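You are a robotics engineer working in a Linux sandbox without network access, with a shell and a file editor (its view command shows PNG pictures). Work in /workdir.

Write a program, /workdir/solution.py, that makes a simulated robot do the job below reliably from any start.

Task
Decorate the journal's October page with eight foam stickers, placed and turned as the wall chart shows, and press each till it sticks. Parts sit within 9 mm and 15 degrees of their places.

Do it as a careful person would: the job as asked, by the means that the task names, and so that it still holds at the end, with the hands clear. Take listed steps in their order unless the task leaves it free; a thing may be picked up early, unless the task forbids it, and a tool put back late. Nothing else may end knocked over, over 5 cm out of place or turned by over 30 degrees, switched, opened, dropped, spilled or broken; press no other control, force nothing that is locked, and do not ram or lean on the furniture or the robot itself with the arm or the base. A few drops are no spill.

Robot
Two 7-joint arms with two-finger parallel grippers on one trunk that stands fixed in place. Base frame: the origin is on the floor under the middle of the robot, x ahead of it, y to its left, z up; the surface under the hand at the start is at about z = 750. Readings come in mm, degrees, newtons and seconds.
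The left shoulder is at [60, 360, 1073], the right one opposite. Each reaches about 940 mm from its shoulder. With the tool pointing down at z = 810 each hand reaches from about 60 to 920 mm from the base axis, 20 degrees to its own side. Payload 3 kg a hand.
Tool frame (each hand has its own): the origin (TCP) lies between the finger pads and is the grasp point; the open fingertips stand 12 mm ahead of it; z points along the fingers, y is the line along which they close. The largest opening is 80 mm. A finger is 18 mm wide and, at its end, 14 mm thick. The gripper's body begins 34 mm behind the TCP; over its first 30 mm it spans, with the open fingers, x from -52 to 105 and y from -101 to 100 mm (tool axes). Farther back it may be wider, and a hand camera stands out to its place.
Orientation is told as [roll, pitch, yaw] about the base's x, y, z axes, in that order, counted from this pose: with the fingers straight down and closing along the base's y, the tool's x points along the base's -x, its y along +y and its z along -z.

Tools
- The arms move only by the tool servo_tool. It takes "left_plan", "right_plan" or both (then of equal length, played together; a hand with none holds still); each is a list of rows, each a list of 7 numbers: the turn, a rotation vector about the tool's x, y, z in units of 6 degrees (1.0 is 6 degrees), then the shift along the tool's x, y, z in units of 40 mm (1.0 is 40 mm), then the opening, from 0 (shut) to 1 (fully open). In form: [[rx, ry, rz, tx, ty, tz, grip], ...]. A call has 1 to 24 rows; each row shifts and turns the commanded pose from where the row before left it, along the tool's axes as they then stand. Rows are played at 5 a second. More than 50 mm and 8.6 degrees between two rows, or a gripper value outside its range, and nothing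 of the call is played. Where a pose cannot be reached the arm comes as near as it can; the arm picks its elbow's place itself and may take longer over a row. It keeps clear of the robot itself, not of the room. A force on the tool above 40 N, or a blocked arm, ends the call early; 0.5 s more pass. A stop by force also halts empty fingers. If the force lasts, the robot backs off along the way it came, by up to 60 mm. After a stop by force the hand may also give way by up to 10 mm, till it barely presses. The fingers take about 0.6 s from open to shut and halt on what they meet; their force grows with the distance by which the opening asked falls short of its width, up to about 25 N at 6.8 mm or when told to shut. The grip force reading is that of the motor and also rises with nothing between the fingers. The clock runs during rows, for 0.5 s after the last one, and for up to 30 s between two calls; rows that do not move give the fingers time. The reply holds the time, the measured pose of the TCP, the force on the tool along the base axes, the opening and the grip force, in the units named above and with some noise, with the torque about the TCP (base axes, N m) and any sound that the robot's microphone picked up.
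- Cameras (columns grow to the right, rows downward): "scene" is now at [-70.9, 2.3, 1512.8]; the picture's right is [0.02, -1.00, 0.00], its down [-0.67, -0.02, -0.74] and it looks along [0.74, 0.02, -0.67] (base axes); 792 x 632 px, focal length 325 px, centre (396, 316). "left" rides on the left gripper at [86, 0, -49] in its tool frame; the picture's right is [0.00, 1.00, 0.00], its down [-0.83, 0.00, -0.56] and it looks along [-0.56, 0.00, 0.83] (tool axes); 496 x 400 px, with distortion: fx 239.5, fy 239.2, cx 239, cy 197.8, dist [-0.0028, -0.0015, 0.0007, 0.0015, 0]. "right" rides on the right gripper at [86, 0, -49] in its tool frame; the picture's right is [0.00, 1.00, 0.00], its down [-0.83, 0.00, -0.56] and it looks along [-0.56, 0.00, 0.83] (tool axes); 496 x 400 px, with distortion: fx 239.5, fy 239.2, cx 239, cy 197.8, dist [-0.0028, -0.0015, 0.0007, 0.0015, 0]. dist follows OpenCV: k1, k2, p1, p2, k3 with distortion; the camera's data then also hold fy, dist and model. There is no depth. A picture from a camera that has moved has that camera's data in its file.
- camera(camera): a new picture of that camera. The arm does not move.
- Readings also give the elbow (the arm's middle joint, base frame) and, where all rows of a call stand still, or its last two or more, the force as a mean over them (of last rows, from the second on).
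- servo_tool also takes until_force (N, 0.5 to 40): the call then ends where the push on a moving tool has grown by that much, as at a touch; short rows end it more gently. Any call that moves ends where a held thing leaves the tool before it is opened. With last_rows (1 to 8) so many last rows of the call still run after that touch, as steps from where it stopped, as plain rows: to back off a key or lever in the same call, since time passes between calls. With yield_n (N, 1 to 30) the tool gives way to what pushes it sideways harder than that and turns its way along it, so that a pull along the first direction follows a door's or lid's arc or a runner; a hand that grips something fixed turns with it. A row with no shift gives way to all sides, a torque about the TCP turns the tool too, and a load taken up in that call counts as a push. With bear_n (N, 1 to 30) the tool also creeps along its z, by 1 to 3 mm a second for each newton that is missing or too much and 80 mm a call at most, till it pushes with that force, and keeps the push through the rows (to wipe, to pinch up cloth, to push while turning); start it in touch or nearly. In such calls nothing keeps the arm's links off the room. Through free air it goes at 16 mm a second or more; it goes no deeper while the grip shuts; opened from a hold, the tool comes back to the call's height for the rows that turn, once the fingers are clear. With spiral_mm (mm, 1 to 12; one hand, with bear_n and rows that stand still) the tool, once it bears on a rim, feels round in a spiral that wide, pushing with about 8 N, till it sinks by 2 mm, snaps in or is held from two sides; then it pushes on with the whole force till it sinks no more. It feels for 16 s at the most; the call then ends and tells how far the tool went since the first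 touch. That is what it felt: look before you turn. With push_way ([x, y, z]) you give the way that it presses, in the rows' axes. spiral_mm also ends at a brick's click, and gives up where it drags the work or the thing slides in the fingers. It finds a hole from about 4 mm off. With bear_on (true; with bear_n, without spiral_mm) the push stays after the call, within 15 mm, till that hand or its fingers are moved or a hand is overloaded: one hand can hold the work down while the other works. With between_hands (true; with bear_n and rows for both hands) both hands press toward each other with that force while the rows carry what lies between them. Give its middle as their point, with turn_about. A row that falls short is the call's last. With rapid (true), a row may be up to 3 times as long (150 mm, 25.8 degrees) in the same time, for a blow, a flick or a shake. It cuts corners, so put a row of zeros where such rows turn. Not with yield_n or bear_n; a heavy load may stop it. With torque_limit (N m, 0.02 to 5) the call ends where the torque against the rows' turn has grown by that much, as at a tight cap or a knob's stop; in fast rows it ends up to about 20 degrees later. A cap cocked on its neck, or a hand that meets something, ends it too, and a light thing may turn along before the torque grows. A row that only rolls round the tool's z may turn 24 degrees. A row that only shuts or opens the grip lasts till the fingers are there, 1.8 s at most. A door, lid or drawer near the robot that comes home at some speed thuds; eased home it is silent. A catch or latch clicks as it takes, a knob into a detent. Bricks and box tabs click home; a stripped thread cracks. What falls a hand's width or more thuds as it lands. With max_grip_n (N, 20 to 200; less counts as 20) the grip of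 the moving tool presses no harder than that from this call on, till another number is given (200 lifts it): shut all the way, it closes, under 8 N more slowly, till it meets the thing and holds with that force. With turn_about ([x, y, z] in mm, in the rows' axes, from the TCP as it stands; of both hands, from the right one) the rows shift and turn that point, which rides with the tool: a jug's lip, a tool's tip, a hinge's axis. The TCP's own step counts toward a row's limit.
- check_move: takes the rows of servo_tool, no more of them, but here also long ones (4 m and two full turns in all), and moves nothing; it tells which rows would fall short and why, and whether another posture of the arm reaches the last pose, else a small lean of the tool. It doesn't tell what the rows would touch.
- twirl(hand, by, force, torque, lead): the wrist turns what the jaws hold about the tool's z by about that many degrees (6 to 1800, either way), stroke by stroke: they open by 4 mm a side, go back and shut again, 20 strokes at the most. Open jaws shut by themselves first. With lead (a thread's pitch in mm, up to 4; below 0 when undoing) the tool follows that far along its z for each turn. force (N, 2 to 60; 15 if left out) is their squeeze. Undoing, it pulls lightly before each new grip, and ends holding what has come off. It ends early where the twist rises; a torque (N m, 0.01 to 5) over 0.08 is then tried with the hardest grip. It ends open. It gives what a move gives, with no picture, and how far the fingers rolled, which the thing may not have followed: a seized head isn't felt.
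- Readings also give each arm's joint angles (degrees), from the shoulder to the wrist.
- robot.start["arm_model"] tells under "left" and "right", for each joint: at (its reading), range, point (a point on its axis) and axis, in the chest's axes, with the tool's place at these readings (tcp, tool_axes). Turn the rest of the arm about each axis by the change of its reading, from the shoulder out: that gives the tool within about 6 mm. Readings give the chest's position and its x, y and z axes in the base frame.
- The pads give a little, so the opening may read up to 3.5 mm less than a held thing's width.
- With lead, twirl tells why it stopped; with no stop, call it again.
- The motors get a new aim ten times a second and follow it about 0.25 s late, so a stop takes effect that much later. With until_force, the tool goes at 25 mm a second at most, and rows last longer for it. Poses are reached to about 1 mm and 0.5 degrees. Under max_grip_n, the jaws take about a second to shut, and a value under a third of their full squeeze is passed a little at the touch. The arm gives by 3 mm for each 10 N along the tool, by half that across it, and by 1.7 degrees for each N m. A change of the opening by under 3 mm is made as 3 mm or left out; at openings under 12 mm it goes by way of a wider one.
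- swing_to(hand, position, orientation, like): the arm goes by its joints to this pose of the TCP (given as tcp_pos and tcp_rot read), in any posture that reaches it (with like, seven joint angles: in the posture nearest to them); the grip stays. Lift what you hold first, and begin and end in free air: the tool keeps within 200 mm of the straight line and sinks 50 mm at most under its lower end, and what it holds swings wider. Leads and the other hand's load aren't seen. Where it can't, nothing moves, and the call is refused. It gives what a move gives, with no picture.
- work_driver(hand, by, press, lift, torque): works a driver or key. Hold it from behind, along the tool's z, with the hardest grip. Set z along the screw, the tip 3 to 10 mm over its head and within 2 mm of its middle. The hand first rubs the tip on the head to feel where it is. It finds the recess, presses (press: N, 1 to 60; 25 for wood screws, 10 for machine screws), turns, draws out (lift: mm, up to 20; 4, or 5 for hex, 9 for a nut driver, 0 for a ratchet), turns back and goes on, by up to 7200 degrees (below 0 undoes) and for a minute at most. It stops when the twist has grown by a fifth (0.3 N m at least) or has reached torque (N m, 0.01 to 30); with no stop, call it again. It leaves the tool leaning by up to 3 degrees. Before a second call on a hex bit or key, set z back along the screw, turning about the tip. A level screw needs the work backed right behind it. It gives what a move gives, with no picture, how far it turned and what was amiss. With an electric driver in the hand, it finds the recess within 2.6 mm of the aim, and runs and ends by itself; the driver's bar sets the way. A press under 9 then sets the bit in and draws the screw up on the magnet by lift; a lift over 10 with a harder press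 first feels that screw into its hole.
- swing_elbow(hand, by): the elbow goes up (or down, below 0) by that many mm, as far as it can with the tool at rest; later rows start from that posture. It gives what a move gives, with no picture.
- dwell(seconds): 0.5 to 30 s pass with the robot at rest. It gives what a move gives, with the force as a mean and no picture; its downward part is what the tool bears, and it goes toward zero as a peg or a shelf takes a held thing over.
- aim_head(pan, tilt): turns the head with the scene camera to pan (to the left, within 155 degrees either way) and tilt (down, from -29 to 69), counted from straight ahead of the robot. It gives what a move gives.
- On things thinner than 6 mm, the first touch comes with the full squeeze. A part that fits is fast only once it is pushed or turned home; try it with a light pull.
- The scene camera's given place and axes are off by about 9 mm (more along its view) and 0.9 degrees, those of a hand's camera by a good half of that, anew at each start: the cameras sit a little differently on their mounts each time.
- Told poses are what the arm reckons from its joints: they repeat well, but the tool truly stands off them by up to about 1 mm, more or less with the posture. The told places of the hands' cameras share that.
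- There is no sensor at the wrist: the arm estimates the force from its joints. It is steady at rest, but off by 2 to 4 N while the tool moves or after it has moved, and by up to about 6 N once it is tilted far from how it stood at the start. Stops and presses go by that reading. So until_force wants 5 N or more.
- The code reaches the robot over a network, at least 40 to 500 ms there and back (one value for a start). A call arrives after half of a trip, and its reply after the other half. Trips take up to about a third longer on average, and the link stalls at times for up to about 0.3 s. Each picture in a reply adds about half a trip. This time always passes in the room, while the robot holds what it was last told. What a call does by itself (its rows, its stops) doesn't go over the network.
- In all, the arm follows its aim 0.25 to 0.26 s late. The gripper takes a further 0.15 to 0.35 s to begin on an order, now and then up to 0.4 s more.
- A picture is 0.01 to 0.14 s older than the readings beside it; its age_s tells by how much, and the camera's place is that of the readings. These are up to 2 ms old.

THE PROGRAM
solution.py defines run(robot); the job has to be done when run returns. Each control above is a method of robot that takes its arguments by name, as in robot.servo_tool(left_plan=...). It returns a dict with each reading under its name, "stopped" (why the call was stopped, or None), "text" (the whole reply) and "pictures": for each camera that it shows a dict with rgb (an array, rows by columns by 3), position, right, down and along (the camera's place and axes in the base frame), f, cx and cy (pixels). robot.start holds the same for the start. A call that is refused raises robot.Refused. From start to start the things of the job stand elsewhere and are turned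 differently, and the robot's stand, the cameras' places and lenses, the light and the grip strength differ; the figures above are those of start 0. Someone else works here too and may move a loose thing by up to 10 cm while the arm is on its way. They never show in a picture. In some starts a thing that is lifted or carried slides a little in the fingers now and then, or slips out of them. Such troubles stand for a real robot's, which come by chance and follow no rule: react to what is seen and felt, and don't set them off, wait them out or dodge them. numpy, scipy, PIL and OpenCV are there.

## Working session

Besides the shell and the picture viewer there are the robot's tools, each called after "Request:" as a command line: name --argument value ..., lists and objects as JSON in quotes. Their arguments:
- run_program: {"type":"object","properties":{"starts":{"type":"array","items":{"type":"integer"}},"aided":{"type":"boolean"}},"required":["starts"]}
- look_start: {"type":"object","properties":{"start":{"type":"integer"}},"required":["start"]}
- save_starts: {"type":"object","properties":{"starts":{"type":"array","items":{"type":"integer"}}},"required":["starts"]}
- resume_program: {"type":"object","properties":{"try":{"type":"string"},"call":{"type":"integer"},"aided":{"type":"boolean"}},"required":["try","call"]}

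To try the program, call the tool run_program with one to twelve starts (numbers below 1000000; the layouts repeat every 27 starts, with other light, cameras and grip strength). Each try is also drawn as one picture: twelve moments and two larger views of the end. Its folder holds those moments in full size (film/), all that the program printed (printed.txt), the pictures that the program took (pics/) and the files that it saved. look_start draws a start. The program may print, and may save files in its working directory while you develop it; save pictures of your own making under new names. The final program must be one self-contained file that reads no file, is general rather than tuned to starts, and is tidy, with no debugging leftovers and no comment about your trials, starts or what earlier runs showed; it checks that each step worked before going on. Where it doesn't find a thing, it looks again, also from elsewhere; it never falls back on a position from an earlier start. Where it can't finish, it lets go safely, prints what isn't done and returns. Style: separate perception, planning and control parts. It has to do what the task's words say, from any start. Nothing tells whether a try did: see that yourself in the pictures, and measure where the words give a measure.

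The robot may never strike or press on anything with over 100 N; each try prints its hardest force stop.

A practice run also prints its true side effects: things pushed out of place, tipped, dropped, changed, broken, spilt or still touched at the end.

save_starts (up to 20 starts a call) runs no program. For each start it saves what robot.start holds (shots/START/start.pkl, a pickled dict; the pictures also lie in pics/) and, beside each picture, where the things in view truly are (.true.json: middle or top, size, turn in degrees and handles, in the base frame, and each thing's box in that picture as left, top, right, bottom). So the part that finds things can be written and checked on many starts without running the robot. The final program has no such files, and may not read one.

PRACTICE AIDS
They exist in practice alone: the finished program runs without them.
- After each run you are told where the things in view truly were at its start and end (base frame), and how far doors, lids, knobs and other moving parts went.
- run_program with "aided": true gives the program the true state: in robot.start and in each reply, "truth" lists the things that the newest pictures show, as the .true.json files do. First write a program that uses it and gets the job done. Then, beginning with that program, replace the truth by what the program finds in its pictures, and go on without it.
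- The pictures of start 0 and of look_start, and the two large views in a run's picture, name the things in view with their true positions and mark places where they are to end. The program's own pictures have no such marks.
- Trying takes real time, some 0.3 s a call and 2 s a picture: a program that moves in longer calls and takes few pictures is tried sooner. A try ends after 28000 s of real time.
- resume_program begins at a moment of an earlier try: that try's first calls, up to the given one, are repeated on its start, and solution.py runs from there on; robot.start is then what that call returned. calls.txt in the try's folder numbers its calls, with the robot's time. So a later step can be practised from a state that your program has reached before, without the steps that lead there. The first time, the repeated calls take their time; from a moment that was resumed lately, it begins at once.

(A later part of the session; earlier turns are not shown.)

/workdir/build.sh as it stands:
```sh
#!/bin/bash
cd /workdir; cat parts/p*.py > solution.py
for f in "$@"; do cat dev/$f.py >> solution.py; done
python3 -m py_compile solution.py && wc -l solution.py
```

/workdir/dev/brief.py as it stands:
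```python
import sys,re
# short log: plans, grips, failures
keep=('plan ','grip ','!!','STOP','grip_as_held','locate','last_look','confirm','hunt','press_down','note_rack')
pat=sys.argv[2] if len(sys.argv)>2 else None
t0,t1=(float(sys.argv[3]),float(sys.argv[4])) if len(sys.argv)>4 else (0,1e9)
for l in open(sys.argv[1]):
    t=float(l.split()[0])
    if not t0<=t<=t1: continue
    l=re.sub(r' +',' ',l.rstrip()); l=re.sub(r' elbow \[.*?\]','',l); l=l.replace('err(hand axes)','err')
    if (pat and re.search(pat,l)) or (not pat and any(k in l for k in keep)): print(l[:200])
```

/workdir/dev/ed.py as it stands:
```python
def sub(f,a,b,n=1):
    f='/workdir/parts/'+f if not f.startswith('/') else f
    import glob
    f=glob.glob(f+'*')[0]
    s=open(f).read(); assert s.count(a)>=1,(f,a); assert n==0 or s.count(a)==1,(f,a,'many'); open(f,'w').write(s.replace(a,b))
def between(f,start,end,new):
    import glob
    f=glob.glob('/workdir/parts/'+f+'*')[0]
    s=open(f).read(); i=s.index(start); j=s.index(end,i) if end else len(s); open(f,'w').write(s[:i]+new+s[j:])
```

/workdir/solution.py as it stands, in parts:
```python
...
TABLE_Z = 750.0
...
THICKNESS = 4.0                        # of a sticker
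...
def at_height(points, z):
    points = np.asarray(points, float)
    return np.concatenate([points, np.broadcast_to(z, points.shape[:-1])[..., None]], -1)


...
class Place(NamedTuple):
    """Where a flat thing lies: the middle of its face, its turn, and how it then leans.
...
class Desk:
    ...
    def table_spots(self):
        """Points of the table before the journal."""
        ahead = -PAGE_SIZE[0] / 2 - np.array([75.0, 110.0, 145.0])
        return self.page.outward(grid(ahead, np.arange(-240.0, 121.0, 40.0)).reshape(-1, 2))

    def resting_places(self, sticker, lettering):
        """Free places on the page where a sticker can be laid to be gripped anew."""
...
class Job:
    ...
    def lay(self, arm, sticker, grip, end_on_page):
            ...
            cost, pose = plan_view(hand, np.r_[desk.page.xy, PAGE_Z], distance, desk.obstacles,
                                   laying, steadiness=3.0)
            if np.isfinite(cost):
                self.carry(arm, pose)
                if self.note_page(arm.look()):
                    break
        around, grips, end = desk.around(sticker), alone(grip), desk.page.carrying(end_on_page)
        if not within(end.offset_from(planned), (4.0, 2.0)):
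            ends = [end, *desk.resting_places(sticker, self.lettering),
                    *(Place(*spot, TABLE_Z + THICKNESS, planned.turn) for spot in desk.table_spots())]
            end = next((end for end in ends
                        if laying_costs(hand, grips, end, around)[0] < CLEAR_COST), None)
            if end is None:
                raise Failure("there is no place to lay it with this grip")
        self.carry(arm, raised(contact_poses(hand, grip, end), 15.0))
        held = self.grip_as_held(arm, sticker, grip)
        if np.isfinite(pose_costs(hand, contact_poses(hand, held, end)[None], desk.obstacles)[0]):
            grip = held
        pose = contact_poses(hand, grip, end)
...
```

```bash
cd /workdir && cat parts/p0* parts/p5* parts/p3*
```

```text
"""Decorate the journal's October page with foam stickers, as the wall chart shows.

The chart is read with a hand camera: it gives the look, outline and place of every sticker
and the lettering by which the page is recognised. Each sticker is then found, gripped by its
edges, laid on the page and measured there. When all lie right, each is pressed with a felt force.

Lengths are in mm, angles in degrees, forces in N; places are in the base frame unless said
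otherwise. The parts of this file: geometry, perception, planning, control, and the job.
"""

from collections import Counter, defaultdict
from dataclasses import dataclass
from functools import cached_property, lru_cache
from itertools import chain, product
from typing import NamedTuple

import cv2
import numpy as np
from scipy import ndimage
from scipy.optimize import least_squares
from scipy.spatial import cKDTree
from scipy.spatial.transform import Rotation

HANDS = ("left", "right")
STICKER_COUNT = 8

# The things of the job.
TABLE_Z = 750.0
PAGE_SIZE = np.array([210.0, 140.0])   # from bottom to top, and across
PAGE_Z = TABLE_Z + 7.0                 # face of the page
RAIL_Z = TABLE_Z + 28.0                # top of the rack's rails
RAIL_WIDTH = 12.0
RACK_FLOOR_Z = TABLE_Z + 10.0
RACK_HALF_SIZE = 86.0
THICKNESS = 4.0                        # of a sticker
BORDER = 1.5                           # white rim of a sticker around what is seen of its print

# The gripper, in tool axes.
FULL_OPENING = 80.0
TIP_REACH = 12.0                       # fingertips ahead of the TCP
FINGER_HALF_WIDTH = 9.0
FINGER_THICKNESS = 14.0
CAMERA_AT = np.array([86.0, 0.0, -49.2])
CAMERA_SLANT = 34.2                    # between the camera's view and the fingers


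class Failure(Exception):
    """A step could not be done; the text says why."""


class OutOfReach(Failure):
    """An arm could not get to a pose, though it met nothing."""


class Impasse(Failure):
    """There is no use in trying the step again before something else has changed."""


# ---------------------------------------------------------------------------------------------
# Perception: the desk
# ---------------------------------------------------------------------------------------------

def stereo_points(views):
    """Points of the scene that the first view and its close neighbours agree upon."""
    def detail(view):
        surroundings = cv2.GaussianBlur(view.colour, (0, 0), 4.0)
        return view.colour - surroundings * np.float32([0.5, 0.5, 0.8])

    main, others = views[0], views[1:]
    size = main.rgb.shape[1::-1]
    reference, layers = detail(main), [np.dstack([detail(view), view.free]) for view in others]
    anchors = np.float32(size) * np.float32([[0.2, 0.2], [0.8, 0.2], [0.8, 0.7], [0.2, 0.7]])
    levels = main.eye[2] - 1 / np.linspace(1 / (main.eye[2] - TABLE_Z + 30), 1 / 150.0, 80)
    costs = []
    for z in levels:
        on_level, misfits = at_height(main.on_level(anchors, z), z), []
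        for view, layer in zip(others, layers):
            warp = cv2.getPerspectiveTransform(np.float32(view.pixels(on_level)), anchors)
            warped = cv2.warpPerspective(layer, warp, size)
            misfit = np.minimum(np.abs(warped[..., :3] - reference).sum(2), 0.4)
            misfit[warped[..., 3] < 0.99] = 0.4
            misfits.append(cv2.GaussianBlur(misfit, (0, 0), 2))
        costs.append(np.sort(misfits, 0)[:3].mean(0))
    costs = np.array(costs)
    best = costs.argmin(0)
    elsewhere = np.abs(np.arange(len(levels))[:, None, None] - best) > 3
    sure = costs.min(0) < 0.75 * np.where(elsewhere, costs, np.inf).min(0)
    sure &= (main.free > 0) & (ndimage.median_filter(best, 5) == best)
    rows, columns = np.nonzero(cv2.morphologyEx(np.uint8(sure), cv2.MORPH_OPEN, disc(3)))
    heights = levels[best[rows, columns]]
    return at_height(main.on_level(np.c_[columns, rows], heights[:, None]), heights)


class Obstacles:
    """What stands on the desk, as a field of distances to it."""

    CELL = 4.0
    CORNER = np.array([280.0, -640.0, TABLE_Z])
    SHAPE = (200, 330, 66)

    def __init__(self, points):
        points = points[points[:, 2] > TABLE_Z + 23]
        for radius, least in ((10, 25), (60, 150)):    # stray points are false matches
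            company = cKDTree(points).query_ball_point(points, radius, return_length=True)
            points = points[company >= least]
        tall = points[:, 2] > TABLE_Z + 75
        levels = TABLE_Z + self.CELL * np.arange(self.SHAPE[2])
        low = cv2.morphologyEx(self.heights_of(points[~tall]), cv2.MORPH_CLOSE, disc(9))
        solid = levels <= low[..., None]
        # A bunch of thin tall things counts as one block, as some of them may not have shown.
        # They fan out from their holder, so the block narrows downward.
        tops = self.heights_of(points[tall])
        bunches, count = ndimage.label(cv2.dilate(np.uint8(tops > TABLE_Z), disc(9)))
        for bunch in ((bunches == label) & (tops > TABLE_Z) for label in range(1, count + 1)):
            hull = cv2.convexHull(np.int32(np.argwhere(bunch)[:, ::-1]))
            block = cv2.fillConvexPoly(np.zeros(bunch.shape, np.uint8), hull, 1)
            depth = ndimage.distance_transform_edt(block) * self.CELL
            under_top = tops[bunch].max() - levels
            narrowing = np.minimum(2.0 + 0.13 * under_top, 0.25 * depth.max())
            solid |= (under_top >= 0) & (depth[..., None] > narrowing)
        self.highest = levels[solid.any((0, 1))].max()
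        self.field = np.float32(ndimage.distance_transform_edt(~solid) - 0.5) * self.CELL

    def heights_of(self, points):
        cells = np.round((points - self.CORNER) / self.CELL).astype(int)[:, :2]
        inside = np.all((cells >= 0) & (cells < self.SHAPE[:2]), 1)
        heights = np.full(self.SHAPE[:2], TABLE_Z, np.float32)
        np.maximum.at(heights, tuple(cells[inside].T), points[inside, 2])
        return heights

    def gap(self, points):
        cells = np.moveaxis((points - self.CORNER) / self.CELL, -1, 0)
        return ndimage.map_coordinates(self.field, cells, order=1, mode="nearest")


def green_patches(view):
    """Middles of rack-sized green areas on the desk, the largest first."""
    cell = 4.0
    ahead = view.on_level([view.lens[:2, 2]], RACK_FLOOR_Z)[0]
    plane = ahead + grid(np.arange(-300, 300, cell), np.arange(-400, 400, cell))
    points = at_height(plane, RACK_FLOOR_Z)
    seen = view.sample(view.free, points) > 0.99
    redness = view.sample(view.colour, points)[..., 0]
    green = np.uint8(seen & (redness < np.median(redness[seen]) - 0.3))
    labels, count = ndimage.label(cv2.morphologyEx(green, cv2.MORPH_CLOSE, disc(11)))
    patches = sorted((plane[labels == label] for label in range(1, count + 1)), key=len)[::-1]
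    return [(patch.min(0) + patch.max(0)) / 2 for patch in patches if len(patch) * cell ** 2 > 5000]


class Rack:
    """The rails, traced from the stickers that lie balanced and evenly spaced on them."""

    def __init__(self, places):
        middles = np.array([place.xy for place in places.values()])
        steps = (middles[:, None] - middles).reshape(-1, 2)
        steps = steps[np.abs(np.linalg.norm(steps, axis=1) - 60.0) < 15.0]
        turn = bearing(heading(4 * bearing(steps)).sum(0)) / 4
        self.place = Place(*middles.mean(0), RAIL_Z, turn)
        self.homes = {sticker: place.relative_to(self.place) for sticker, place in places.items()}
        outlines = [home.outward(sticker.outline) for sticker, home in self.homes.items()]
        middles = np.array([(outline.min(0) + outline.max(0)) / 2 for outline in outlines])
        self.rails, slots = (np.unique([row[np.abs(row - one) < 20].mean() for one in row])
                             for row in middles.T)
        self.ends = slots[0] - 30.0, slots[-1] + 30.0
        self.middle = np.array([self.rails[[0, -1]].mean(), np.mean(self.ends)])
        self.other_slots = [slot for slot in grid(self.rails, slots).reshape(-1, 2)
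                            if np.linalg.norm(middles - slot, axis=1).min() > 20]

    def follow(self, places):
        """Move the rack so that these stickers, which haven't been touched, lie at their homes."""
        homes = np.array([self.homes[sticker] for sticker in places])
        seen = np.array(list(places.values()))
        rod = np.array([[[10.0, 0.0]], [[-10.0, 0.0]]])
        before, after = ((rows[:, :2] + turned(rod, rows[:, 3])).reshape(-1, 2) @ [1, 1j]
                         for rows in (homes, seen))
        turn = np.angle(np.vdot(before - before.mean(), after - after.mean()), deg=True)
        self.place = Place(*(seen[:, :2] - turned(homes[:, :2], turn)).mean(0), RAIL_Z, turn)

    def covers(self, point, margin=0.0):
        return np.all(np.abs(self.place.inward(point) - self.middle) < RACK_HALF_SIZE + margin)

    def slopes(self):
        """The planes in which a sticker would lean against a rail."""
        return [Place(*self.place.outward([rail + side * 18.0, np.mean(self.ends)]), RAIL_Z - 5.0,
                      0.0, *turned([0.0, side * 40.0], self.place.turn))
                for rail, side in product(self.rails, (-1, 1))]

    def tops(self):
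        """Points on the floor, the rails, and the spare things that may lie in the other slots."""
        span = np.linspace(-RACK_HALF_SIZE, RACK_HALF_SIZE, 44)
        floor = self.middle + grid(span, span).reshape(-1, 2)
        bars = grid(np.add.outer(self.rails, np.linspace(-0.5, 0.5, 5) * RAIL_WIDTH).ravel(),
                    np.arange(*self.ends, 3.0)).reshape(-1, 2)
        ring = 15.0 * heading(np.arange(0.0, 360.0, 10.0))
        parts = [(floor, RACK_FLOOR_Z), (bars, RAIL_Z),
                 *((slot + ring, RAIL_Z + THICKNESS) for slot in self.other_slots)]
        return np.concatenate([at_height(self.place.outward(part), z) for part, z in parts])


# ---------------------------------------------------------------------------------------------
# Perception: finding known flat pictures
# ---------------------------------------------------------------------------------------------

FINE = 2    # pixels per mm of the patterns cut from the chart
IN_PLANE = ("x", "y", "turn")


class Sighting(NamedTuple):
    place: Place
    score: float    # correlation with the pattern; 1 is a perfect match


def standardised(values):
    values = values - values.mean(0)
    return values.ravel() / max(np.linalg.norm(values), 1e-9)


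class Pattern:
    """A flat picture of known size, cut from the chart, that can be looked for in views."""

    def __init__(self, layer, sheet, mask, middle, least_score):
        """layer: name of the views' layer that sheet is from; middle: in pixels of sheet."""
        self.layer, self.least_score = layer, least_score
        self.sure_score = least_score + 0.1     # for a match where nothing was expected
        self.sheet, self.mask, self.middle = np.atleast_3d(sheet), mask.astype(np.float32), middle
        self.points = (np.argwhere(mask) - middle) / FINE
        self.values = self.sheet[mask]
        self.radius = int(np.linalg.norm(self.points, axis=1).max()) + 2

    def stencil(self, turn):
        """The pattern so turned, at one pixel per mm: its mask and its standardised values."""
        span = np.arange(-self.radius, self.radius + 1)
        source = (self.middle + FINE * turned(grid(span, span), -turn))[..., ::-1]
        source = source.astype(np.float32)
        mask = cv2.remap(self.mask, source, None, cv2.INTER_LINEAR) > 0.5
        soft = cv2.GaussianBlur(self.sheet, (0, 0), FINE)
        values = np.atleast_3d(cv2.remap(soft, source, None, cv2.INTER_LINEAR))
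        values[mask] = standardised(values[mask]).reshape(-1, values.shape[2])
        return mask.astype(np.float32), values * mask[..., None]

    def search(self, view, around, reach, turn_range=180.0, squash=1.0, leniency=0.0):
        """The best sighting within reach of a place and in its plane, or None."""
        span = np.arange(-int(reach) - self.radius, int(reach) + self.radius + 1)
        points = around.on_face(grid(span, span))
        seen = view.sample(view.free, points) > 0.99
        if seen.sum() < 0.5 * len(self.points) / FINE ** 2:
            return None
        plan = np.atleast_3d(view.sample(getattr(view, self.layer), points))
        plan = (plan - np.median(plan[seen], 0)) * seen[..., None]
        plan = np.atleast_3d(cv2.GaussianBlur(plan, (0, 0), 0.8))
        channels, power = cv2.split(plan), np.sum(plan ** 2, 2)
        floor = 0.1 * self.values.var(0).sum()
        step = min(12.0, 200.0 / self.radius)
        peaks = []
        for turn in around.turn + step * np.arange(-(turn_range // step), turn_range // step + 1):
            mask, values = self.stencil(turn)
            area = mask.sum()
            sums = sum(cv2.matchTemplate(channel, mask, cv2.TM_CCORR) ** 2 for channel in channels)
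            spread = cv2.matchTemplate(power, mask, cv2.TM_CCORR) - sums / area
            score = (cv2.matchTemplate(plan, values, cv2.TM_CCORR)
                     / np.sqrt(np.maximum(spread, floor * area)))
            best = np.unravel_index(np.argmax(score), score.shape)
            middle = around.on_face(np.subtract(best, int(reach)))
            peaks.append((score[best], Place(*middle, turn, around.lean_x, around.lean_y)))
        peaks.sort(key=lambda peak: -peak[0])
        free = (*IN_PLANE, "lean_x", "lean_y") if around.lean else IN_PLANE
        fits = [self.refine([view], place, free, squash) for _, place in peaks[:3]]
        best = max(fits, key=lambda fit: fit.score)
        in_range = best.place.offset_from(around)[1] <= turn_range + step
        return best if in_range and best.score >= self.least_score - leniency else None

    def likely_places(self, view, planes, reach):
        """The best level and the best leaning matches in some planes, the likeliest first."""
        found = sorted(filter(None, (self.search(view, plane, reach) for plane in planes)),
                       key=lambda seen: -seen.score + 0.05 * bool(seen.place.lean))
        level = [seen for seen in found if not seen.place.lean]
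        return [seen.place for seen in found if seen in found[:2] + level[:1]]

    def place_in_space(self, views, rough, levels):
        """The place near a rough one that all views agree upon, or None.

        It is a level place at one of some heights, unless another one fits clearly better.
        """
        found = [self.search(view, rough, 30, 30, leniency=0.1) for view in views]
        if not all(found):
            return None
        pixels = [[view.pixels(np.array(seen.place[:3]))] for view, seen in zip(views, found)]
        start = Place(*triangulate(views, pixels)[0], *found[0].place[3:])
        starts = [Place(*views[0].on_level(pixels[0], z)[0], z, start.turn) for z in levels]
        level = max((self.refine(views, place, IN_PLANE) for place in starts),
                    key=lambda seen: seen.score)
        free = self.refine(views, start, Place._fields)
        place, score = free if 1.0 - free.score < 0.7 * (1.0 - level.score) - 0.01 else level
        return place if TABLE_Z < place.z < RAIL_Z + 40 and score > self.sure_score else None

    def spread_out(self, place, view, squash):
        """The pattern's points at a place, narrowed along the viewing hand's closing axis."""
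        points = turned(self.points[::2], place.turn)
        closing = view.axes[:2, 1]
        return place.on_face(points + np.outer(points @ closing, closing) * (squash - 1.0))[None]

    def refine(self, views, place, free, squash=1.0):
        """Fit some fields of the place so that the pattern agrees best with all the views."""
        shown = [view.sample(view.free, self.spread_out(place, view, squash))[0] > 0.99
                 for view in views]
        if min(part.mean() for part in shown) < 0.6:
            return Sighting(place, 0.0)
        wanted = np.concatenate([standardised(self.values[::2][part]) for part in shown])

        def observed(guess):
            return np.concatenate([standardised(view.sample(
                getattr(view, self.layer), self.spread_out(Place(*guess), view, squash))[0][part])
                for view, part in zip(views, shown)])

        steps = np.diag([0.4, 0.4, 0.4, 30.0 / self.radius, 2.0, 2.0])[np.isin(Place._fields, free)]
        guess = np.array(place, float)
        for _ in range(20):
            slopes = np.stack([observed(guess + s) - observed(guess - s) for s in steps], 1) / 2
            change = np.linalg.lstsq(slopes, wanted - observed(guess), rcond=None)[0]
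            guess += np.clip(change, -3, 3) @ steps
            if np.abs(change).max() < 0.03:
                break
        guess[3] = wrapped(guess[3])
        return Sighting(Place(*guess), float(observed(guess) @ wanted) / len(views))
```

```bash
cd /workdir && python3 - <<'E'
exec(open('/workdir/dev/ed.py').read())
sub('p8','''            ends = [end, *desk.resting_places(sticker, self.lettering),
                    *(Place(*spot, TABLE_Z + THICKNESS, planned.turn) for spot in desk.table_spots())]
''','''            spots = at_height(desk.table_spots(), TABLE_Z + THICKNESS)
            ends = [end, *desk.resting_places(sticker, self.lettering),
                    *(Place(*spot, planned.turn) for spot in spots)]
''')
E
./build.sh; awk 'length>100{print FILENAME": "FNR}' solution.py; cp -r parts dev/parts_032; cat dev/debug.py | head -120; cat dev/sum.sh
```

```text
2184 solution.py


# ---- development logging ----
import json, pickle, time, traceback
_LOG = open('log.txt', 'w')
_S = {'t': 0.0, 'truth': {}, 'fresh': {}, 'n': 0, 'depth': 0, 'job': None, 'calls': 0}
_NAMES = ['ice cream', 'donut', 'ice lolly', 'macaron', 'strawberry', 'cupcake', 'cheesecake', 'chocolate cake']
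np.set_printoptions(linewidth=200, suppress=True, precision=1)
def _log(*a):
    print('%6.1f c%-4d' % (_S['t'], _S['calls']), '  ' * _S['depth'], *a, file=_LOG, flush=True)
def _name(k):
    j = _S['job']
    return _NAMES[j.stickers.index(k)] if j and k in j.stickers else '?'
def _fmt(v):
    if isinstance(v, Sticker): return _name(v)
    if isinstance(v, Place): return '(%.1f %.1f %.1f %.1f' % tuple(v[:4]) + (' lean %.0f %.0f)' % v[4:] if v.lean else ')')
    if isinstance(v, Arm): return v.hand
    if isinstance(v, np.record): return '<x%.1f y%.1f yaw%.0f t%.0f d%.1f o%.1f w%.1f c%.1f>' % tuple(v)
    if isinstance(v, np.recarray): return 'contacts'
    if isinstance(v, np.ndarray): return str(v) if v.size < 7 else 'arr'
    if isinstance(v, (float, np.floating)): return '%.2f' % v
    if isinstance(v, (tuple, list)): return '[' + ' '.join(map(_fmt, v[:8])) + ']'
    if isinstance(v, Pattern): return v.layer
    if isinstance(v, (View, Obstacles)): return type(v).__name__
    if isinstance(v, dict): return 'dict'
    return str(v)
def _trace(cls, name, enter=True, after=None):
    inner = getattr(cls, name)
    def outer(self, *a, **k):
        if enter: _log(name, *map(_fmt, a)); _S['depth'] += 1
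        try:
            r = inner(self, *a, **k)
        except Exception as e:
            _log('!!', name, type(e).__name__, e); raise
        finally:
            if enter: _S['depth'] -= 1
        if after: _log(' ' + name, *([] if enter else map(_fmt, a)), '->', _fmt(r), after(self, r, *a))
        return r
    setattr(cls, name, outer)
def _true(k, place):
    t = _S['fresh'].get('foam %s sticker' % _name(k))
    if not t: return ''
    if k.up is k.back or t['tilt'] > 90: return 'TRUE back %s yaw %s tilt %s' % (t['centre'], t['yaw'], t['tilt'])
    p = _tplace(k, t); a = _S['job'].arms[_S['job'].working]
    return 'TRUE %s tilt %s err(hand axes) %s %.0f' % (_fmt(p), t['tilt'], turned(place.xy - p.xy, -a.pose[3]), wrapped(place.turn - p.turn))
_DT = [-10, 0, 20, 0, 0, -20, 0, 20]
def _tplace(k, t):
    dt = _DT[_S['job'].stickers.index(k)]; o = turned(k.face.outline, dt)
    return Place(*(t['centre'][:2] - turned((o.min(0) + o.max(0)) / 2, t['yaw'] + 90)), t['centre'][2] + 2, wrapped(t['yaw'] + 90 + dt))
def _armstate(a): return '%s pose %s F %s open %.1f asked %.1f sq %.1f elbow %s' % (a.hand, a.pose, a.force, a.opening, a.asked_opening, a.squeeze, np.int32(a.joints)) + ' z%.0f' % a.elbow[2]
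for _n in ('prepare', 'bring_to_goal', 'fasten', 'inspect', 'transfer', 'pick', 'lay', 'press', 'let_go', 'withdraw', 'hunt', 'topple', 'feel_page'): _trace(Job, _n)
_trace(Job, 'calibrate', False, lambda s, r, a: '%s bias %s' % (np.round(a.mount, 2), a.biases[-1]))
_trace(Job, 'locate', False, lambda s, r, k: 'off %s %s' % (_fmt(s.offset(k)), _true(k, r)))
_trace(Job, 'stickers_around', False, lambda s, r, p: len(r))
_trace(Job, 'confirm', False, lambda s, r, k, p: '')
_trace(Job, 'last_look', False, lambda s, r, a, k, l: _true(k, r))
_trace(Job, 'grip_as_held', False, lambda s, r, a, k, g: _true(k, hand_place(a.pose)))
_trace(Job, 'note_rack', False, lambda s, r, *a: '%s rails %s' % (_fmt(s.desk.rack.place), s.desk.rack.rails))
_trace(Job, 'note_page', False, lambda s, r, *a: '%s %s %s' % (s.working, _fmt(s.desk.page), [(t['centre'], t['yaw']) for n, t in _S['fresh'].items() if n == 'bullet journal']))
for _n in ('grip', 'press_down', 'feel_down', 'swing_home', 'let_go_moving'): _trace(Arm, _n, False, lambda s, r, *a: _armstate(s))
_note, _look, _play, _init, _plan = Arm.note, Arm.look, Arm.play, Job.__init__, plan_transfer
def _n2(self, reply):
    _S['t'] = reply.get('t', _S['t']); _S['truth'].update({t['name']: t for t in reply.get('truth') or []}); _note(self, reply)
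Arm.note = _n2
def _p2(self, steps, **o):
    _S['calls'] += -(-len(steps) // 24)
    r = _play(self, steps, **o)
    if r and 'as was asked' not in r: _log('STOP', r[:70], _armstate(self))
    return r
Arm.play = _p2
def _l2(self, frames=1):
    _S['calls'] += frames
    robot = self.robot
    class Tap:
        def camera(_, **k):
            r = robot.camera(**k); _S['fresh'] = {t['name']: t for t in r.get('truth') or []}; return r
    self.robot = Tap()
    try: v = _look(self, frames)
    finally: self.robot = robot
    print(json.dumps([_S['calls'], self.hand, self.opening, {n: [t['centre'], t['yaw'], t['tilt']] for n, t in _S['fresh'].items() if n.startswith('foam')}]), file=_TRUTH, flush=True)
    print(self.hand, self.biases[-1].round(2).tolist(), self.pose.round(0).tolist(), file=_BIAS, flush=True)
    return v
_BIAS = open('bias.txt', 'w'); _TRUTH = open('truth.txt', 'w')
Arm.look = _l2
_rise = Arm.raise_elbow
def _r2(self):
    z = self.elbow[2]; _S['calls'] += int(z < SHOULDER[self.hand][2] + 100)
    try: _rise(self)
    finally: _log('raise_elbow %.0f' % z, _armstate(self))
Arm.raise_elbow = _r2
def _i2(self, robot):
    _init(self, robot); _S['job'] = self
Job.__init__ = _i2
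def plan_transfer(*a):
    r = _plan(*a); _log('plan', _fmt(r)); return r
#!/bin/bash
# sum.sh RUN : short summary of each try of a run
for d in /workdir/runs/$1_*; do echo "== ${d##*/} $(head -1 $d/fin.txt 2>/dev/null) | $(sed -n 2p $d/fin.txt 2>/dev/null | cut -c1-160)"; python3 /workdir/dev/brief.py $d/log.txt '!! (lay|pick|press|hunt|park|travel|plan|prepare|withdraw|let_go)|  hunt| hunt [a-z]+( [a-z]+)?$|swing' | cut -c1-${2:-110} | head -${3:-14}; done
```

Request:
run_program --starts '[3000,3001,3002,3003,3004,3005,3006,3007,3008,3009,3010,3011]'

```text
start 3000: the program ran to its end; ended at 1365 s after 772 calls; force stops 1, the hardest at 62 N; side effects: none; picture: runs/032_start3000/film.png
truly, at the start (base frame, mm): foam ice cream sticker middle [881.0, -170.0, 780.0], turned -90.0 degrees; foam donut sticker middle [752.0, -114.0, 780.0], turned -90.0 degrees; foam ice lolly sticker middle [812.0, -114.0, 780.0], turned -90.0 degrees; foam macaron sticker middle [880.0, -114.0, 780.0], turned -90.0 degrees; foam cupcake sticker middle [753.0, -226.0, 780.0], turned -90.0 degrees; foam cheesecake sticker middle [813.0, -170.0, 780.0], turned -90.0 degrees; foam chocolate cake sticker middle [813.0, -226.0, 780.0], turned -90.0 degrees; foam strawberry sticker middle [753.0, -170.0, 780.0], turned -90.0 degrees; magenta gel pen cap middle [658.0, 3.0, 885.0], turned 67.0 degrees; pink highlighter cap middle [675.0, 35.0, 866.0], turned 77.0 degrees; grey fineliner cap middle [704.0, 47.0, 879.0], turned 170.0 degrees; striped planet sticker middle [521.0, 229.0, 766.0], turned -90.0 degrees; slim teal star sticker middle [540.0, 243.0, 766.0], turned -90.0 degrees; black fineliner cap middle [669.0, -21.0, 879.0], turned 64.0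 degrees; october page middle [605.0, 129.0, 757.0], turned to -0.0 degrees (shut 0.0, open 178.0); coral sunburst sticker middle [519.0, 255.0, 766.0], turned -90.0 degrees
truly, at the end (base frame, mm): foam ice cream sticker middle [679.0, 170.0, 759.0], turned -79.0 degrees; foam donut sticker middle [689.0, 125.0, 759.0], turned -87.0 degrees; foam ice lolly sticker middle [676.0, 78.0, 759.0], turned -87.0 degrees; foam macaron sticker middle [615.0, 80.0, 759.0], turned -89.0 degrees; foam cupcake sticker middle [530.0, 173.0, 759.0], turned -72.0 degrees; foam cheesecake sticker middle [526.0, 129.0, 759.0], turned -90.0 degrees; foam chocolate cake sticker middle [532.0, 82.0, 759.0], turned -111.0 degrees; foam strawberry sticker middle [577.0, 178.0, 759.0], turned -90.0 degrees; star sticker sheet middle [600.0, 590.0, 750.0], turned -97.0 degrees; washi tape roll middle [535.0, 518.0, 757.0], turned -20.0 degrees; thermal printer power switch middle [625.0, -399.0, 805.0], slid to 0.0 (shut 0.0, open 10.0); cupcake sticker middle [558.0, 448.0, 762.0], turned -94.0 degrees; donut sticker middle [606.0, 441.0, 759.0], turned -94.0 degrees; print key middle [627.0, -380.0, 802.0], slid to -0.0 (shut 0.0, open 2.0); washi tape roll middle [715.0, 585.0, 757.0], turned -90.0 degrees; chocolate cake sticker middle [646.0, 440.0, 757.0], turned -94.0 degrees
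truly, parts that move: october page turns from 0 (shut) to 178 (open) degrees: -0 at the start, -0 to -0 on the way, -0 at the end; thermal printer design dial turns from -45 (shut) to 45 (open) degrees: -0 at the start, -0 to -0 on the way, -0 at the end; thermal printer power switch slides from 0 (shut) to 10 (open) mm: 0 at the start, 0 to 0 on the way, 0 at the end; print key slides from 0 (shut) to 2 (open) mm: -0 at the start, -0 to -0 on the way, -0 at the end; thermal printer lid turns from 0 (shut) to 105 (open) degrees: -0 at the start, -0 to -0 on the way, -0 at the end; tracker page fold turns from 0 (shut) to 60 (open) degrees: -0.6 at the start, -0.7 to -0.6 on the way, -0.6 at the end; tracker page fold turns from 0 (shut) to 60 (open) degrees: 0 at the start, 0 to 0.1 on the way, 0.1 at the end; tracker page fold turns from 0 (shut) to 60 (open) degrees: 0 at the start, 0 to 0.3 on the way, 0.3 at the end
Done: the sticker for 28 mm from the page's left and 30 mm from its top, off by 1.4 mm and 1 degrees.
Done: the sticker for 77 mm from the page's left and 24 mm from its top, off by 2.5 mm and 3 degrees.
Not done: the sticker for 120 mm from the page's left and 33 mm from its top: no grip on it is within reach and clear of other things.
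Done: the sticker for 119 mm from the page's left and 99 mm from its top, off by 0.7 mm and 1 degrees.
Done: the sticker for 19 mm from the page's left and 136 mm from its top, off by 1.7 mm and 0 degrees.
Done: the sticker for 23 mm from the page's left and 183 mm from its top, off by 1.9 mm and 2 degrees.
Done: the sticker for 68 mm from the page's left and 186 mm from its top, off by 0.8 mm and 1 degrees.
Done: the sticker for 117 mm from the page's left and 180 mm from its top, off by 1.3 mm and 1 degrees.

start 3001: the program ran to its end; ended at 779 s after 409 calls; force stops 0; side effects: none; picture: runs/032_start3001/film.png
truly, at the start (base frame, mm): foam ice cream sticker middle [828.0, -135.0, 780.0], turned -86.0 degrees; foam donut sticker middle [696.0, -89.0, 780.0], turned -86.0 degrees; foam ice lolly sticker middle [756.0, -84.0, 780.0], turned -86.0 degrees; foam macaron sticker middle [823.0, -79.0, 780.0], turned -86.0 degrees; foam cupcake sticker middle [704.0, -201.0, 780.0], turned -86.0 degrees; foam cheesecake sticker middle [760.0, -140.0, 780.0], turned -86.0 degrees; foam chocolate cake sticker middle [764.0, -196.0, 780.0], turned -86.0 degrees; foam strawberry sticker middle [700.0, -145.0, 780.0], turned -86.0 degrees; magenta gel pen cap middle [658.0, 53.0, 885.0], turned 67.0 degrees; black fineliner cap middle [669.0, 29.0, 879.0], turned 64.0 degrees; pink highlighter cap middle [675.0, 85.0, 866.0], turned 77.0 degrees; grey fineliner cap middle [704.0, 97.0, 879.0], turned 170.0 degrees; blue fineliner cap middle [693.0, 18.0, 879.0], turned 82.0 degrees; mint highlighter cap middle [728.0, 75.0, 866.0], turned 119.0 degrees; lilac highlighter cap middle [724.0, 35.0, 866.0], turned 78.0 degrees; thermal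 printer design dial middle [629.0, -302.0, 807.0], turned to -0.0 degrees (shut -45.0, open 45.0)
truly, at the end (base frame, mm): foam ice cream sticker middle [678.0, 219.0, 759.0], turned -80.0 degrees; foam donut sticker middle [687.0, 173.0, 759.0], turned -90.0 degrees; foam ice lolly sticker middle [680.0, 130.0, 759.0], turned -112.0 degrees; foam macaron sticker middle [610.0, 130.0, 759.0], turned -86.0 degrees; foam cupcake sticker middle [529.0, 225.0, 759.0], turned -69.0 degrees; foam cheesecake sticker middle [523.0, 181.0, 759.0], turned -89.0 degrees; foam chocolate cake sticker middle [530.0, 134.0, 759.0], turned -112.0 degrees; foam strawberry sticker middle [575.0, 231.0, 759.0], turned -90.0 degrees; washi tape roll middle [535.0, 568.0, 757.0], turned -20.0 degrees; cupcake sticker middle [558.0, 498.0, 762.0], turned -94.0 degrees; donut sticker middle [606.0, 491.0, 759.0], turned -94.0 degrees; cheesecake sticker middle [557.0, 468.0, 762.0], turned -94.0 degrees; star sticker sheet middle [600.0, 640.0, 750.0], turned -97.0 degrees; chocolate cake sticker middle [646.0, 490.0, 757.0], turned -94.0 degrees; clear sticker sheet middle [618.0, 460.0, 758.0], turned -94.0 degrees; sticker pack middle [633.0, 459.0, 757.0], turned -94.0 degrees
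truly, parts that move: thermal printer design dial turns from -45 (shut) to 45 (open) degrees: -0 at the start, -0 to -0 on the way, -0 at the end; sticker pack end flap turns from 0 (shut) to 178 (open) degrees: -0 at the start, -0 to -0 on the way, -0 at the end; sticker sheet fold turns from 0 (shut) to 70 (open) degrees: 0 at the start, 0 to 0 on the way, 0 at the end; sticker sheet fold turns from 0 (shut) to 70 (open) degrees: 0 at the start, 0 to 0 on the way, 0 at the end; sticker sheet fold turns from 0 (shut) to 70 (open) degrees: -0 at the start, -0 to -0 on the way, -0 at the end; thermal printer power switch slides from 0 (shut) to 10 (open) mm: 0 at the start, 0 to 0 on the way, 0 at the end; print key slides from 0 (shut) to 2 (open) mm: -0 at the start, -0 to -0 on the way, -0 at the end; thermal printer lid turns from 0 (shut) to 105 (open) degrees: -0 at the start, -0 to -0 on the way, -0 at the end
Done: the sticker for 28 mm from the page's left and 30 mm from its top, off by 0.9 mm and 0 degrees.
Done: the sticker for 77 mm from the page's left and 24 mm from its top, off by 0.5 mm and 1 degrees.
Done: the sticker for 120 mm from the page's left and 33 mm from its top, off by 1.6 mm and 3 degrees.
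Done: the sticker for 119 mm from the page's left and 100 mm from its top, off by 3.0 mm and 3 degrees.
Done: the sticker for 19 mm from the page's left and 135 mm from its top, off by 0.9 mm and 1 degrees.
Done: the sticker for 23 mm from the page's left and 183 mm from its top, off by 0.7 mm and 0 degrees.
Done: the sticker for 68 mm from the page's left and 185 mm from its top, off by 2.8 mm and 2 degrees.
Done: the sticker for 117 mm from the page's left and 180 mm from its top, off by 1.0 mm and 1 degrees.

start 3002: the program ran to its end; ended at 918 s after 489 calls; force stops 0; side effects: none; picture: runs/032_start3002/film.png
truly, at the start (base frame, mm): foam ice cream sticker middle [818.0, -172.0, 780.0], turned -90.0 degrees; foam donut sticker middle [690.0, -116.0, 780.0], turned -90.0 degrees; foam ice lolly sticker middle [750.0, -116.0, 780.0], turned -90.0 degrees; foam macaron sticker middle [818.0, -116.0, 780.0], turned -90.0 degrees; foam cupcake sticker middle [690.0, -228.0, 780.0], turned -90.0 degrees; foam cheesecake sticker middle [750.0, -172.0, 780.0], turned -90.0 degrees; foam chocolate cake sticker middle [750.0, -228.0, 780.0], turned -90.0 degrees; foam strawberry sticker middle [690.0, -172.0, 780.0], turned -90.0 degrees; grey fineliner cap middle [704.0, 47.0, 879.0], turned 170.0 degrees; pink highlighter cap middle [675.0, 35.0, 866.0], turned 77.0 degrees; magenta gel pen cap middle [658.0, 3.0, 885.0], turned 67.0 degrees; mint highlighter cap middle [728.0, 25.0, 866.0], turned 119.0 degrees; black fineliner cap middle [669.0, -21.0, 879.0], turned 64.0 degrees; grey fineliner middle [703.0, 38.0, 824.0], turned 170.0 degrees; blue fineliner cap middle [693.0, -32.0, 879.0], turned 82.0 degrees; lilac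 highlighter cap middle [724.0, -15.0, 866.0], turned 78.0 degrees
truly, at the end (base frame, mm): foam ice cream sticker middle [680.0, 170.0, 759.0], turned -79.0 degrees; foam donut sticker middle [690.0, 124.0, 759.0], turned -88.0 degrees; foam ice lolly sticker middle [683.0, 81.0, 759.0], turned -113.0 degrees; foam macaron sticker middle [616.0, 81.0, 759.0], turned -90.0 degrees; foam cupcake sticker middle [530.0, 178.0, 759.0], turned -72.0 degrees; foam cheesecake sticker middle [524.0, 133.0, 759.0], turned -88.0 degrees; foam chocolate cake sticker middle [533.0, 85.0, 759.0], turned -111.0 degrees; foam strawberry sticker middle [577.0, 178.0, 759.0], turned -91.0 degrees; star sticker sheet middle [600.0, 590.0, 750.0], turned -97.0 degrees; washi tape roll middle [535.0, 518.0, 757.0], turned -20.0 degrees; thermal printer power switch middle [625.0, -399.0, 805.0], slid to 0.0 (shut 0.0, open 10.0); cupcake sticker middle [558.0, 448.0, 762.0], turned -94.0 degrees; print key middle [627.0, -380.0, 802.0], slid to -0.0 (shut 0.0, open 2.0); donut sticker middle [606.0, 441.0, 759.0], turned -94.0 degrees; washi tape roll middle [715.0, 585.0, 757.0], turned -90.0 degrees; chocolate cake sticker middle [646.0, 441.0, 757.0], turned -94.0 degrees
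truly, parts that move: thermal printer design dial turns from -45 (shut) to 45 (open) degrees: -0 at the start, -0 to -0 on the way, -0 at the end; print key slides from 0 (shut) to 2 (open) mm: -0 at the start, -0 to -0 on the way, -0 at the end; thermal printer power switch slides from 0 (shut) to 10 (open) mm: 0 at the start, 0 to 0 on the way, 0 at the end; thermal printer lid turns from 0 (shut) to 105 (open) degrees: -0 at the start, -0 to -0 on the way, -0 at the end; tracker page fold turns from 0 (shut) to 60 (open) degrees: -0.6 at the start, -0.7 to -0.6 on the way, -0.7 at the end; tracker page fold turns from 0 (shut) to 60 (open) degrees: 0 at the start, 0 to 0 on the way, 0 at the end; tracker page fold turns from 0 (shut) to 60 (open) degrees: 0 at the start, 0 to 1.3 on the way, 1.2 at the end; october page turns from 0 (shut) to 178 (open) degrees: -0 at the start, -0 to -0 on the way, -0 at the end
Done: the sticker for 28 mm from the page's left and 30 mm from its top, off by 0.1 mm and 1 degrees.
Done: the sticker for 77 mm from the page's left and 24 mm from its top, off by 0.5 mm and 1 degrees.
Done: the sticker for 120 mm from the page's left and 33 mm from its top, off by 2.3 mm and 3 degrees.
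Done: the sticker for 119 mm from the page's left and 99 mm from its top, off by 0.2 mm and 1 degrees.
Done: the sticker for 19 mm from the page's left and 136 mm from its top, off by 3.1 mm and 1 degrees.
Done: the sticker for 23 mm from the page's left and 183 mm from its top, off by 2.8 mm and 3 degrees.
Done: the sticker for 68 mm from the page's left and 185 mm from its top, off by 3.6 mm and 1 degrees.
Done: the sticker for 117 mm from the page's left and 180 mm from its top, off by 2.0 mm and 2 degrees.

start 3003: the program ran to its end; ended at 911 s after 459 calls; force stops 0; side effects: none; picture: runs/032_start3003/film.png
truly, at the start (base frame, mm): foam ice cream sticker middle [851.0, -66.0, 780.0], turned -83.0 degrees; foam donut sticker middle [716.0, -27.0, 780.0], turned -83.0 degrees; foam ice lolly sticker middle [776.0, -20.0, 780.0], turned -83.0 degrees; foam macaron sticker middle [843.0, -11.0, 780.0], turned -83.0 degrees; foam cupcake sticker middle [731.0, -138.0, 780.0], turned -83.0 degrees; foam cheesecake sticker middle [783.0, -75.0, 780.0], turned -83.0 degrees; foam chocolate cake sticker middle [790.0, -131.0, 780.0], turned -83.0 degrees; foam strawberry sticker middle [723.0, -83.0, 780.0], turned -83.0 degrees; thermal printer design dial middle [629.0, -252.0, 807.0], turned to -0.0 degrees (shut -45.0, open 45.0); magenta gel pen cap middle [658.0, 103.0, 885.0], turned 67.0 degrees; print key middle [627.0, -280.0, 802.0], slid to -0.0 (shut 0.0, open 2.0); thermal printer power switch middle [625.0, -299.0, 805.0], slid to 0.0 (shut 0.0, open 10.0); grey fineliner cap middle [704.0, 147.0, 879.0], turned 170.0 degrees; pink highlighter cap middle [675.0, 135.0, 866.0], turned 77.0 degrees; black fineliner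 cap middle [669.0, 79.0, 879.0], turned 64.0 degrees; blue fineliner cap middle [693.0, 68.0, 879.0], turned 82.0 degrees
truly, at the end (base frame, mm): foam ice cream sticker middle [681.0, 269.0, 759.0], turned -80.0 degrees; foam donut sticker middle [690.0, 224.0, 759.0], turned -83.0 degrees; foam ice lolly sticker middle [682.0, 182.0, 759.0], turned -112.0 degrees; foam macaron sticker middle [615.0, 181.0, 759.0], turned -89.0 degrees; foam cupcake sticker middle [530.0, 276.0, 759.0], turned -69.0 degrees; foam cheesecake sticker middle [525.0, 231.0, 759.0], turned -88.0 degrees; foam chocolate cake sticker middle [533.0, 184.0, 759.0], turned -110.0 degrees; foam strawberry sticker middle [578.0, 281.0, 759.0], turned -89.0 degrees; cupcake sticker middle [558.0, 548.0, 762.0], turned -94.0 degrees; donut sticker middle [606.0, 541.0, 759.0], turned -94.0 degrees; cheesecake sticker middle [557.0, 518.0, 762.0], turned -94.0 degrees; clear sticker sheet middle [618.0, 510.0, 758.0], turned -94.0 degrees; washi tape roll middle [535.0, 618.0, 757.0], turned -20.0 degrees; chocolate cake sticker middle [646.0, 541.0, 757.0], turned -94.0 degrees; sticker pack middle [633.0, 509.0, 757.0], turned -94.0 degrees; sticker book cover middle [570.0, 495.0, 757.0], turned to -0.0 degrees (shut 0.0, open 175.0)
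truly, parts that move: thermal printer design dial turns from -45 (shut) to 45 (open) degrees: -0 at the start, -0 to -0 on the way, -0 at the end; print key slides from 0 (shut) to 2 (open) mm: -0 at the start, -0 to -0 on the way, -0 at the end; thermal printer power switch slides from 0 (shut) to 10 (open) mm: 0 at the start, 0 to 0 on the way, 0 at the end; thermal printer lid turns from 0 (shut) to 105 (open) degrees: -0 at the start, -0 to -0 on the way, -0 at the end; sticker sheet fold turns from 0 (shut) to 70 (open) degrees: 0 at the start, 0 to 0 on the way, 0 at the end; sticker pack end flap turns from 0 (shut) to 178 (open) degrees: -0 at the start, -0 to -0 on the way, -0 at the end; sticker sheet fold turns from 0 (shut) to 70 (open) degrees: -0 at the start, -0 to -0 on the way, -0 at the end; sticker sheet fold turns from 0 (shut) to 70 (open) degrees: 0 at the start, 0 to 0 on the way, 0 at the end
Done: the sticker for 28 mm from the page's left and 30 mm from its top, off by 1.1 mm and 0 degrees.
Done: the sticker for 77 mm from the page's left and 24 mm from its top, off by 1.4 mm and 6 degrees.
Done: the sticker for 120 mm from the page's left and 33 mm from its top, off by 1.2 mm and 2 degrees.
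Done: the sticker for 119 mm from the page's left and 99 mm from its top, off by 0.4 mm and 0 degrees.
Done: the sticker for 19 mm from the page's left and 135 mm from its top, off by 0.5 mm and 0 degrees.
Done: the sticker for 23 mm from the page's left and 183 mm from its top, off by 0.1 mm and 0 degrees.
Done: the sticker for 68 mm from the page's left and 185 mm from its top, off by 1.6 mm and 6 degrees.
Done: the sticker for 117 mm from the page's left and 180 mm from its top, off by 0.3 mm and 1 degrees.

start 3004: the program ran to its end; ended at 1400 s after 737 calls; force stops 0; side effects: none; picture: runs/032_start3004/film.png
truly, at the start (base frame, mm): foam ice cream sticker middle [857.0, -121.0, 780.0], turned -88.0 degrees; foam donut sticker middle [726.0, -71.0, 780.0], turned -88.0 degrees; foam ice lolly sticker middle [786.0, -68.0, 780.0], turned -88.0 degrees; foam macaron sticker middle [854.0, -66.0, 780.0], turned -88.0 degrees; foam cupcake sticker middle [731.0, -183.0, 780.0], turned -88.0 degrees; foam cheesecake sticker middle [789.0, -124.0, 780.0], turned -88.0 degrees; foam chocolate cake sticker middle [791.0, -180.0, 780.0], turned -88.0 degrees; foam strawberry sticker middle [729.0, -127.0, 780.0], turned -88.0 degrees; grey fineliner cap middle [704.0, 97.0, 879.0], turned 170.0 degrees; magenta gel pen cap middle [658.0, 53.0, 885.0], turned 67.0 degrees; pink highlighter cap middle [675.0, 85.0, 866.0], turned 77.0 degrees; black fineliner cap middle [669.0, 29.0, 879.0], turned 64.0 degrees; mint highlighter cap middle [728.0, 75.0, 866.0], turned 119.0 degrees; blue fineliner cap middle [693.0, 18.0, 879.0], turned 82.0 degrees; lilac highlighter cap middle [724.0, 35.0, 866.0], turned 78.0 degrees; grey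 fineliner middle [703.0, 88.0, 824.0], turned 170.0 degrees
truly, at the end (base frame, mm): foam ice cream sticker middle [680.0, 217.0, 759.0], turned -80.0 degrees; foam donut sticker middle [689.0, 172.0, 759.0], turned -84.0 degrees; foam ice lolly sticker middle [680.0, 128.0, 759.0], turned -113.0 degrees; foam macaron sticker middle [615.0, 128.0, 759.0], turned -89.0 degrees; foam cupcake sticker middle [530.0, 220.0, 759.0], turned -69.0 degrees; foam cheesecake sticker middle [524.0, 178.0, 759.0], turned -87.0 degrees; foam chocolate cake sticker middle [531.0, 131.0, 759.0], turned -110.0 degrees; foam strawberry sticker middle [577.0, 228.0, 759.0], turned -89.0 degrees; washi tape roll middle [535.0, 568.0, 757.0], turned -20.0 degrees; cupcake sticker middle [558.0, 498.0, 762.0], turned -94.0 degrees; donut sticker middle [606.0, 491.0, 759.0], turned -94.0 degrees; star sticker sheet middle [600.0, 640.0, 750.0], turned -97.0 degrees; cheesecake sticker middle [557.0, 468.0, 762.0], turned -94.0 degrees; chocolate cake sticker middle [646.0, 490.0, 757.0], turned -94.0 degrees; clear sticker sheet middle [618.0, 460.0, 758.0], turned -94.0 degrees; sticker pack middle [633.0, 459.0, 757.0], turned -94.0 degrees
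truly, parts that move: thermal printer design dial turns from -45 (shut) to 45 (open) degrees: -0 at the start, -0 to -0 on the way, -0 at the end; print key slides from 0 (shut) to 2 (open) mm: -0 at the start, -0 to -0 on the way, -0 at the end; thermal printer power switch slides from 0 (shut) to 10 (open) mm: 0 at the start, 0 to 0 on the way, 0 at the end; thermal printer lid turns from 0 (shut) to 105 (open) degrees: -0 at the start, -0 to -0 on the way, -0 at the end; sticker sheet fold turns from 0 (shut) to 70 (open) degrees: 0 at the start, 0 to 0 on the way, 0 at the end; sticker pack end flap turns from 0 (shut) to 178 (open) degrees: -0 at the start, -0 to -0 on the way, -0 at the end; sticker sheet fold turns from 0 (shut) to 70 (open) degrees: -0 at the start, -0 to -0 on the way, -0 at the end; october page turns from 0 (shut) to 178 (open) degrees: -0 at the start, -0 to -0 on the way, -0 at the end
Done: the sticker for 29 mm from the page's left and 30 mm from its top, off by 1.4 mm and 0 degrees.
Done: the sticker for 77 mm from the page's left and 24 mm from its top, off by 2.0 mm and 5 degrees.
Done: the sticker for 120 mm from the page's left and 33 mm from its top, off by 1.2 mm and 3 degrees.
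Done: the sticker for 119 mm from the page's left and 100 mm from its top, off by 1.6 mm and 0 degrees.
Done: the sticker for 19 mm from the page's left and 136 mm from its top, off by 1.2 mm and 1 degrees.
Done: the sticker for 23 mm from the page's left and 183 mm from its top, off by 1.8 mm and 0 degrees.
Done: the sticker for 68 mm from the page's left and 185 mm from its top, off by 0.5 mm and 2 degrees.
Done: the sticker for 117 mm from the page's left and 180 mm from its top, off by 1.3 mm and 1 degrees.

start 3005: the program ran to its end; ended at 932 s after 462 calls; force stops 0; side effects: none; picture: runs/032_start3005/film.png
truly, at the start (base frame, mm): foam ice cream sticker middle [813.0, -56.0, 780.0], turned -93.0 degrees; foam donut sticker middle [687.0, 6.0, 780.0], turned -93.0 degrees; foam ice lolly sticker middle [747.0, 3.0, 780.0], turned -93.0 degrees; foam macaron sticker middle [815.0, 0.0, 780.0], turned -93.0 degrees; foam cupcake sticker middle [682.0, -106.0, 780.0], turned -93.0 degrees; foam cheesecake sticker middle [745.0, -53.0, 780.0], turned -93.0 degrees; foam chocolate cake sticker middle [742.0, -109.0, 780.0], turned -93.0 degrees; foam strawberry sticker middle [685.0, -50.0, 780.0], turned -93.0 degrees; magenta gel pen cap middle [658.0, 153.0, 885.0], turned 67.0 degrees; pink highlighter cap middle [675.0, 185.0, 866.0], turned 77.0 degrees; grey fineliner cap middle [704.0, 197.0, 879.0], turned 170.0 degrees; black fineliner cap middle [669.0, 129.0, 879.0], turned 64.0 degrees; mint highlighter cap middle [728.0, 175.0, 866.0], turned 119.0 degrees; blue fineliner cap middle [693.0, 118.0, 879.0], turned 82.0 degrees; thermal printer design dial middle [629.0, -202.0, 807.0], turned to -0.0 degrees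 (shut -45.0, open 45.0); thermal printer power switch middle [625.0, -249.0, 805.0], slid to 0.0 (shut 0.0, open 10.0)
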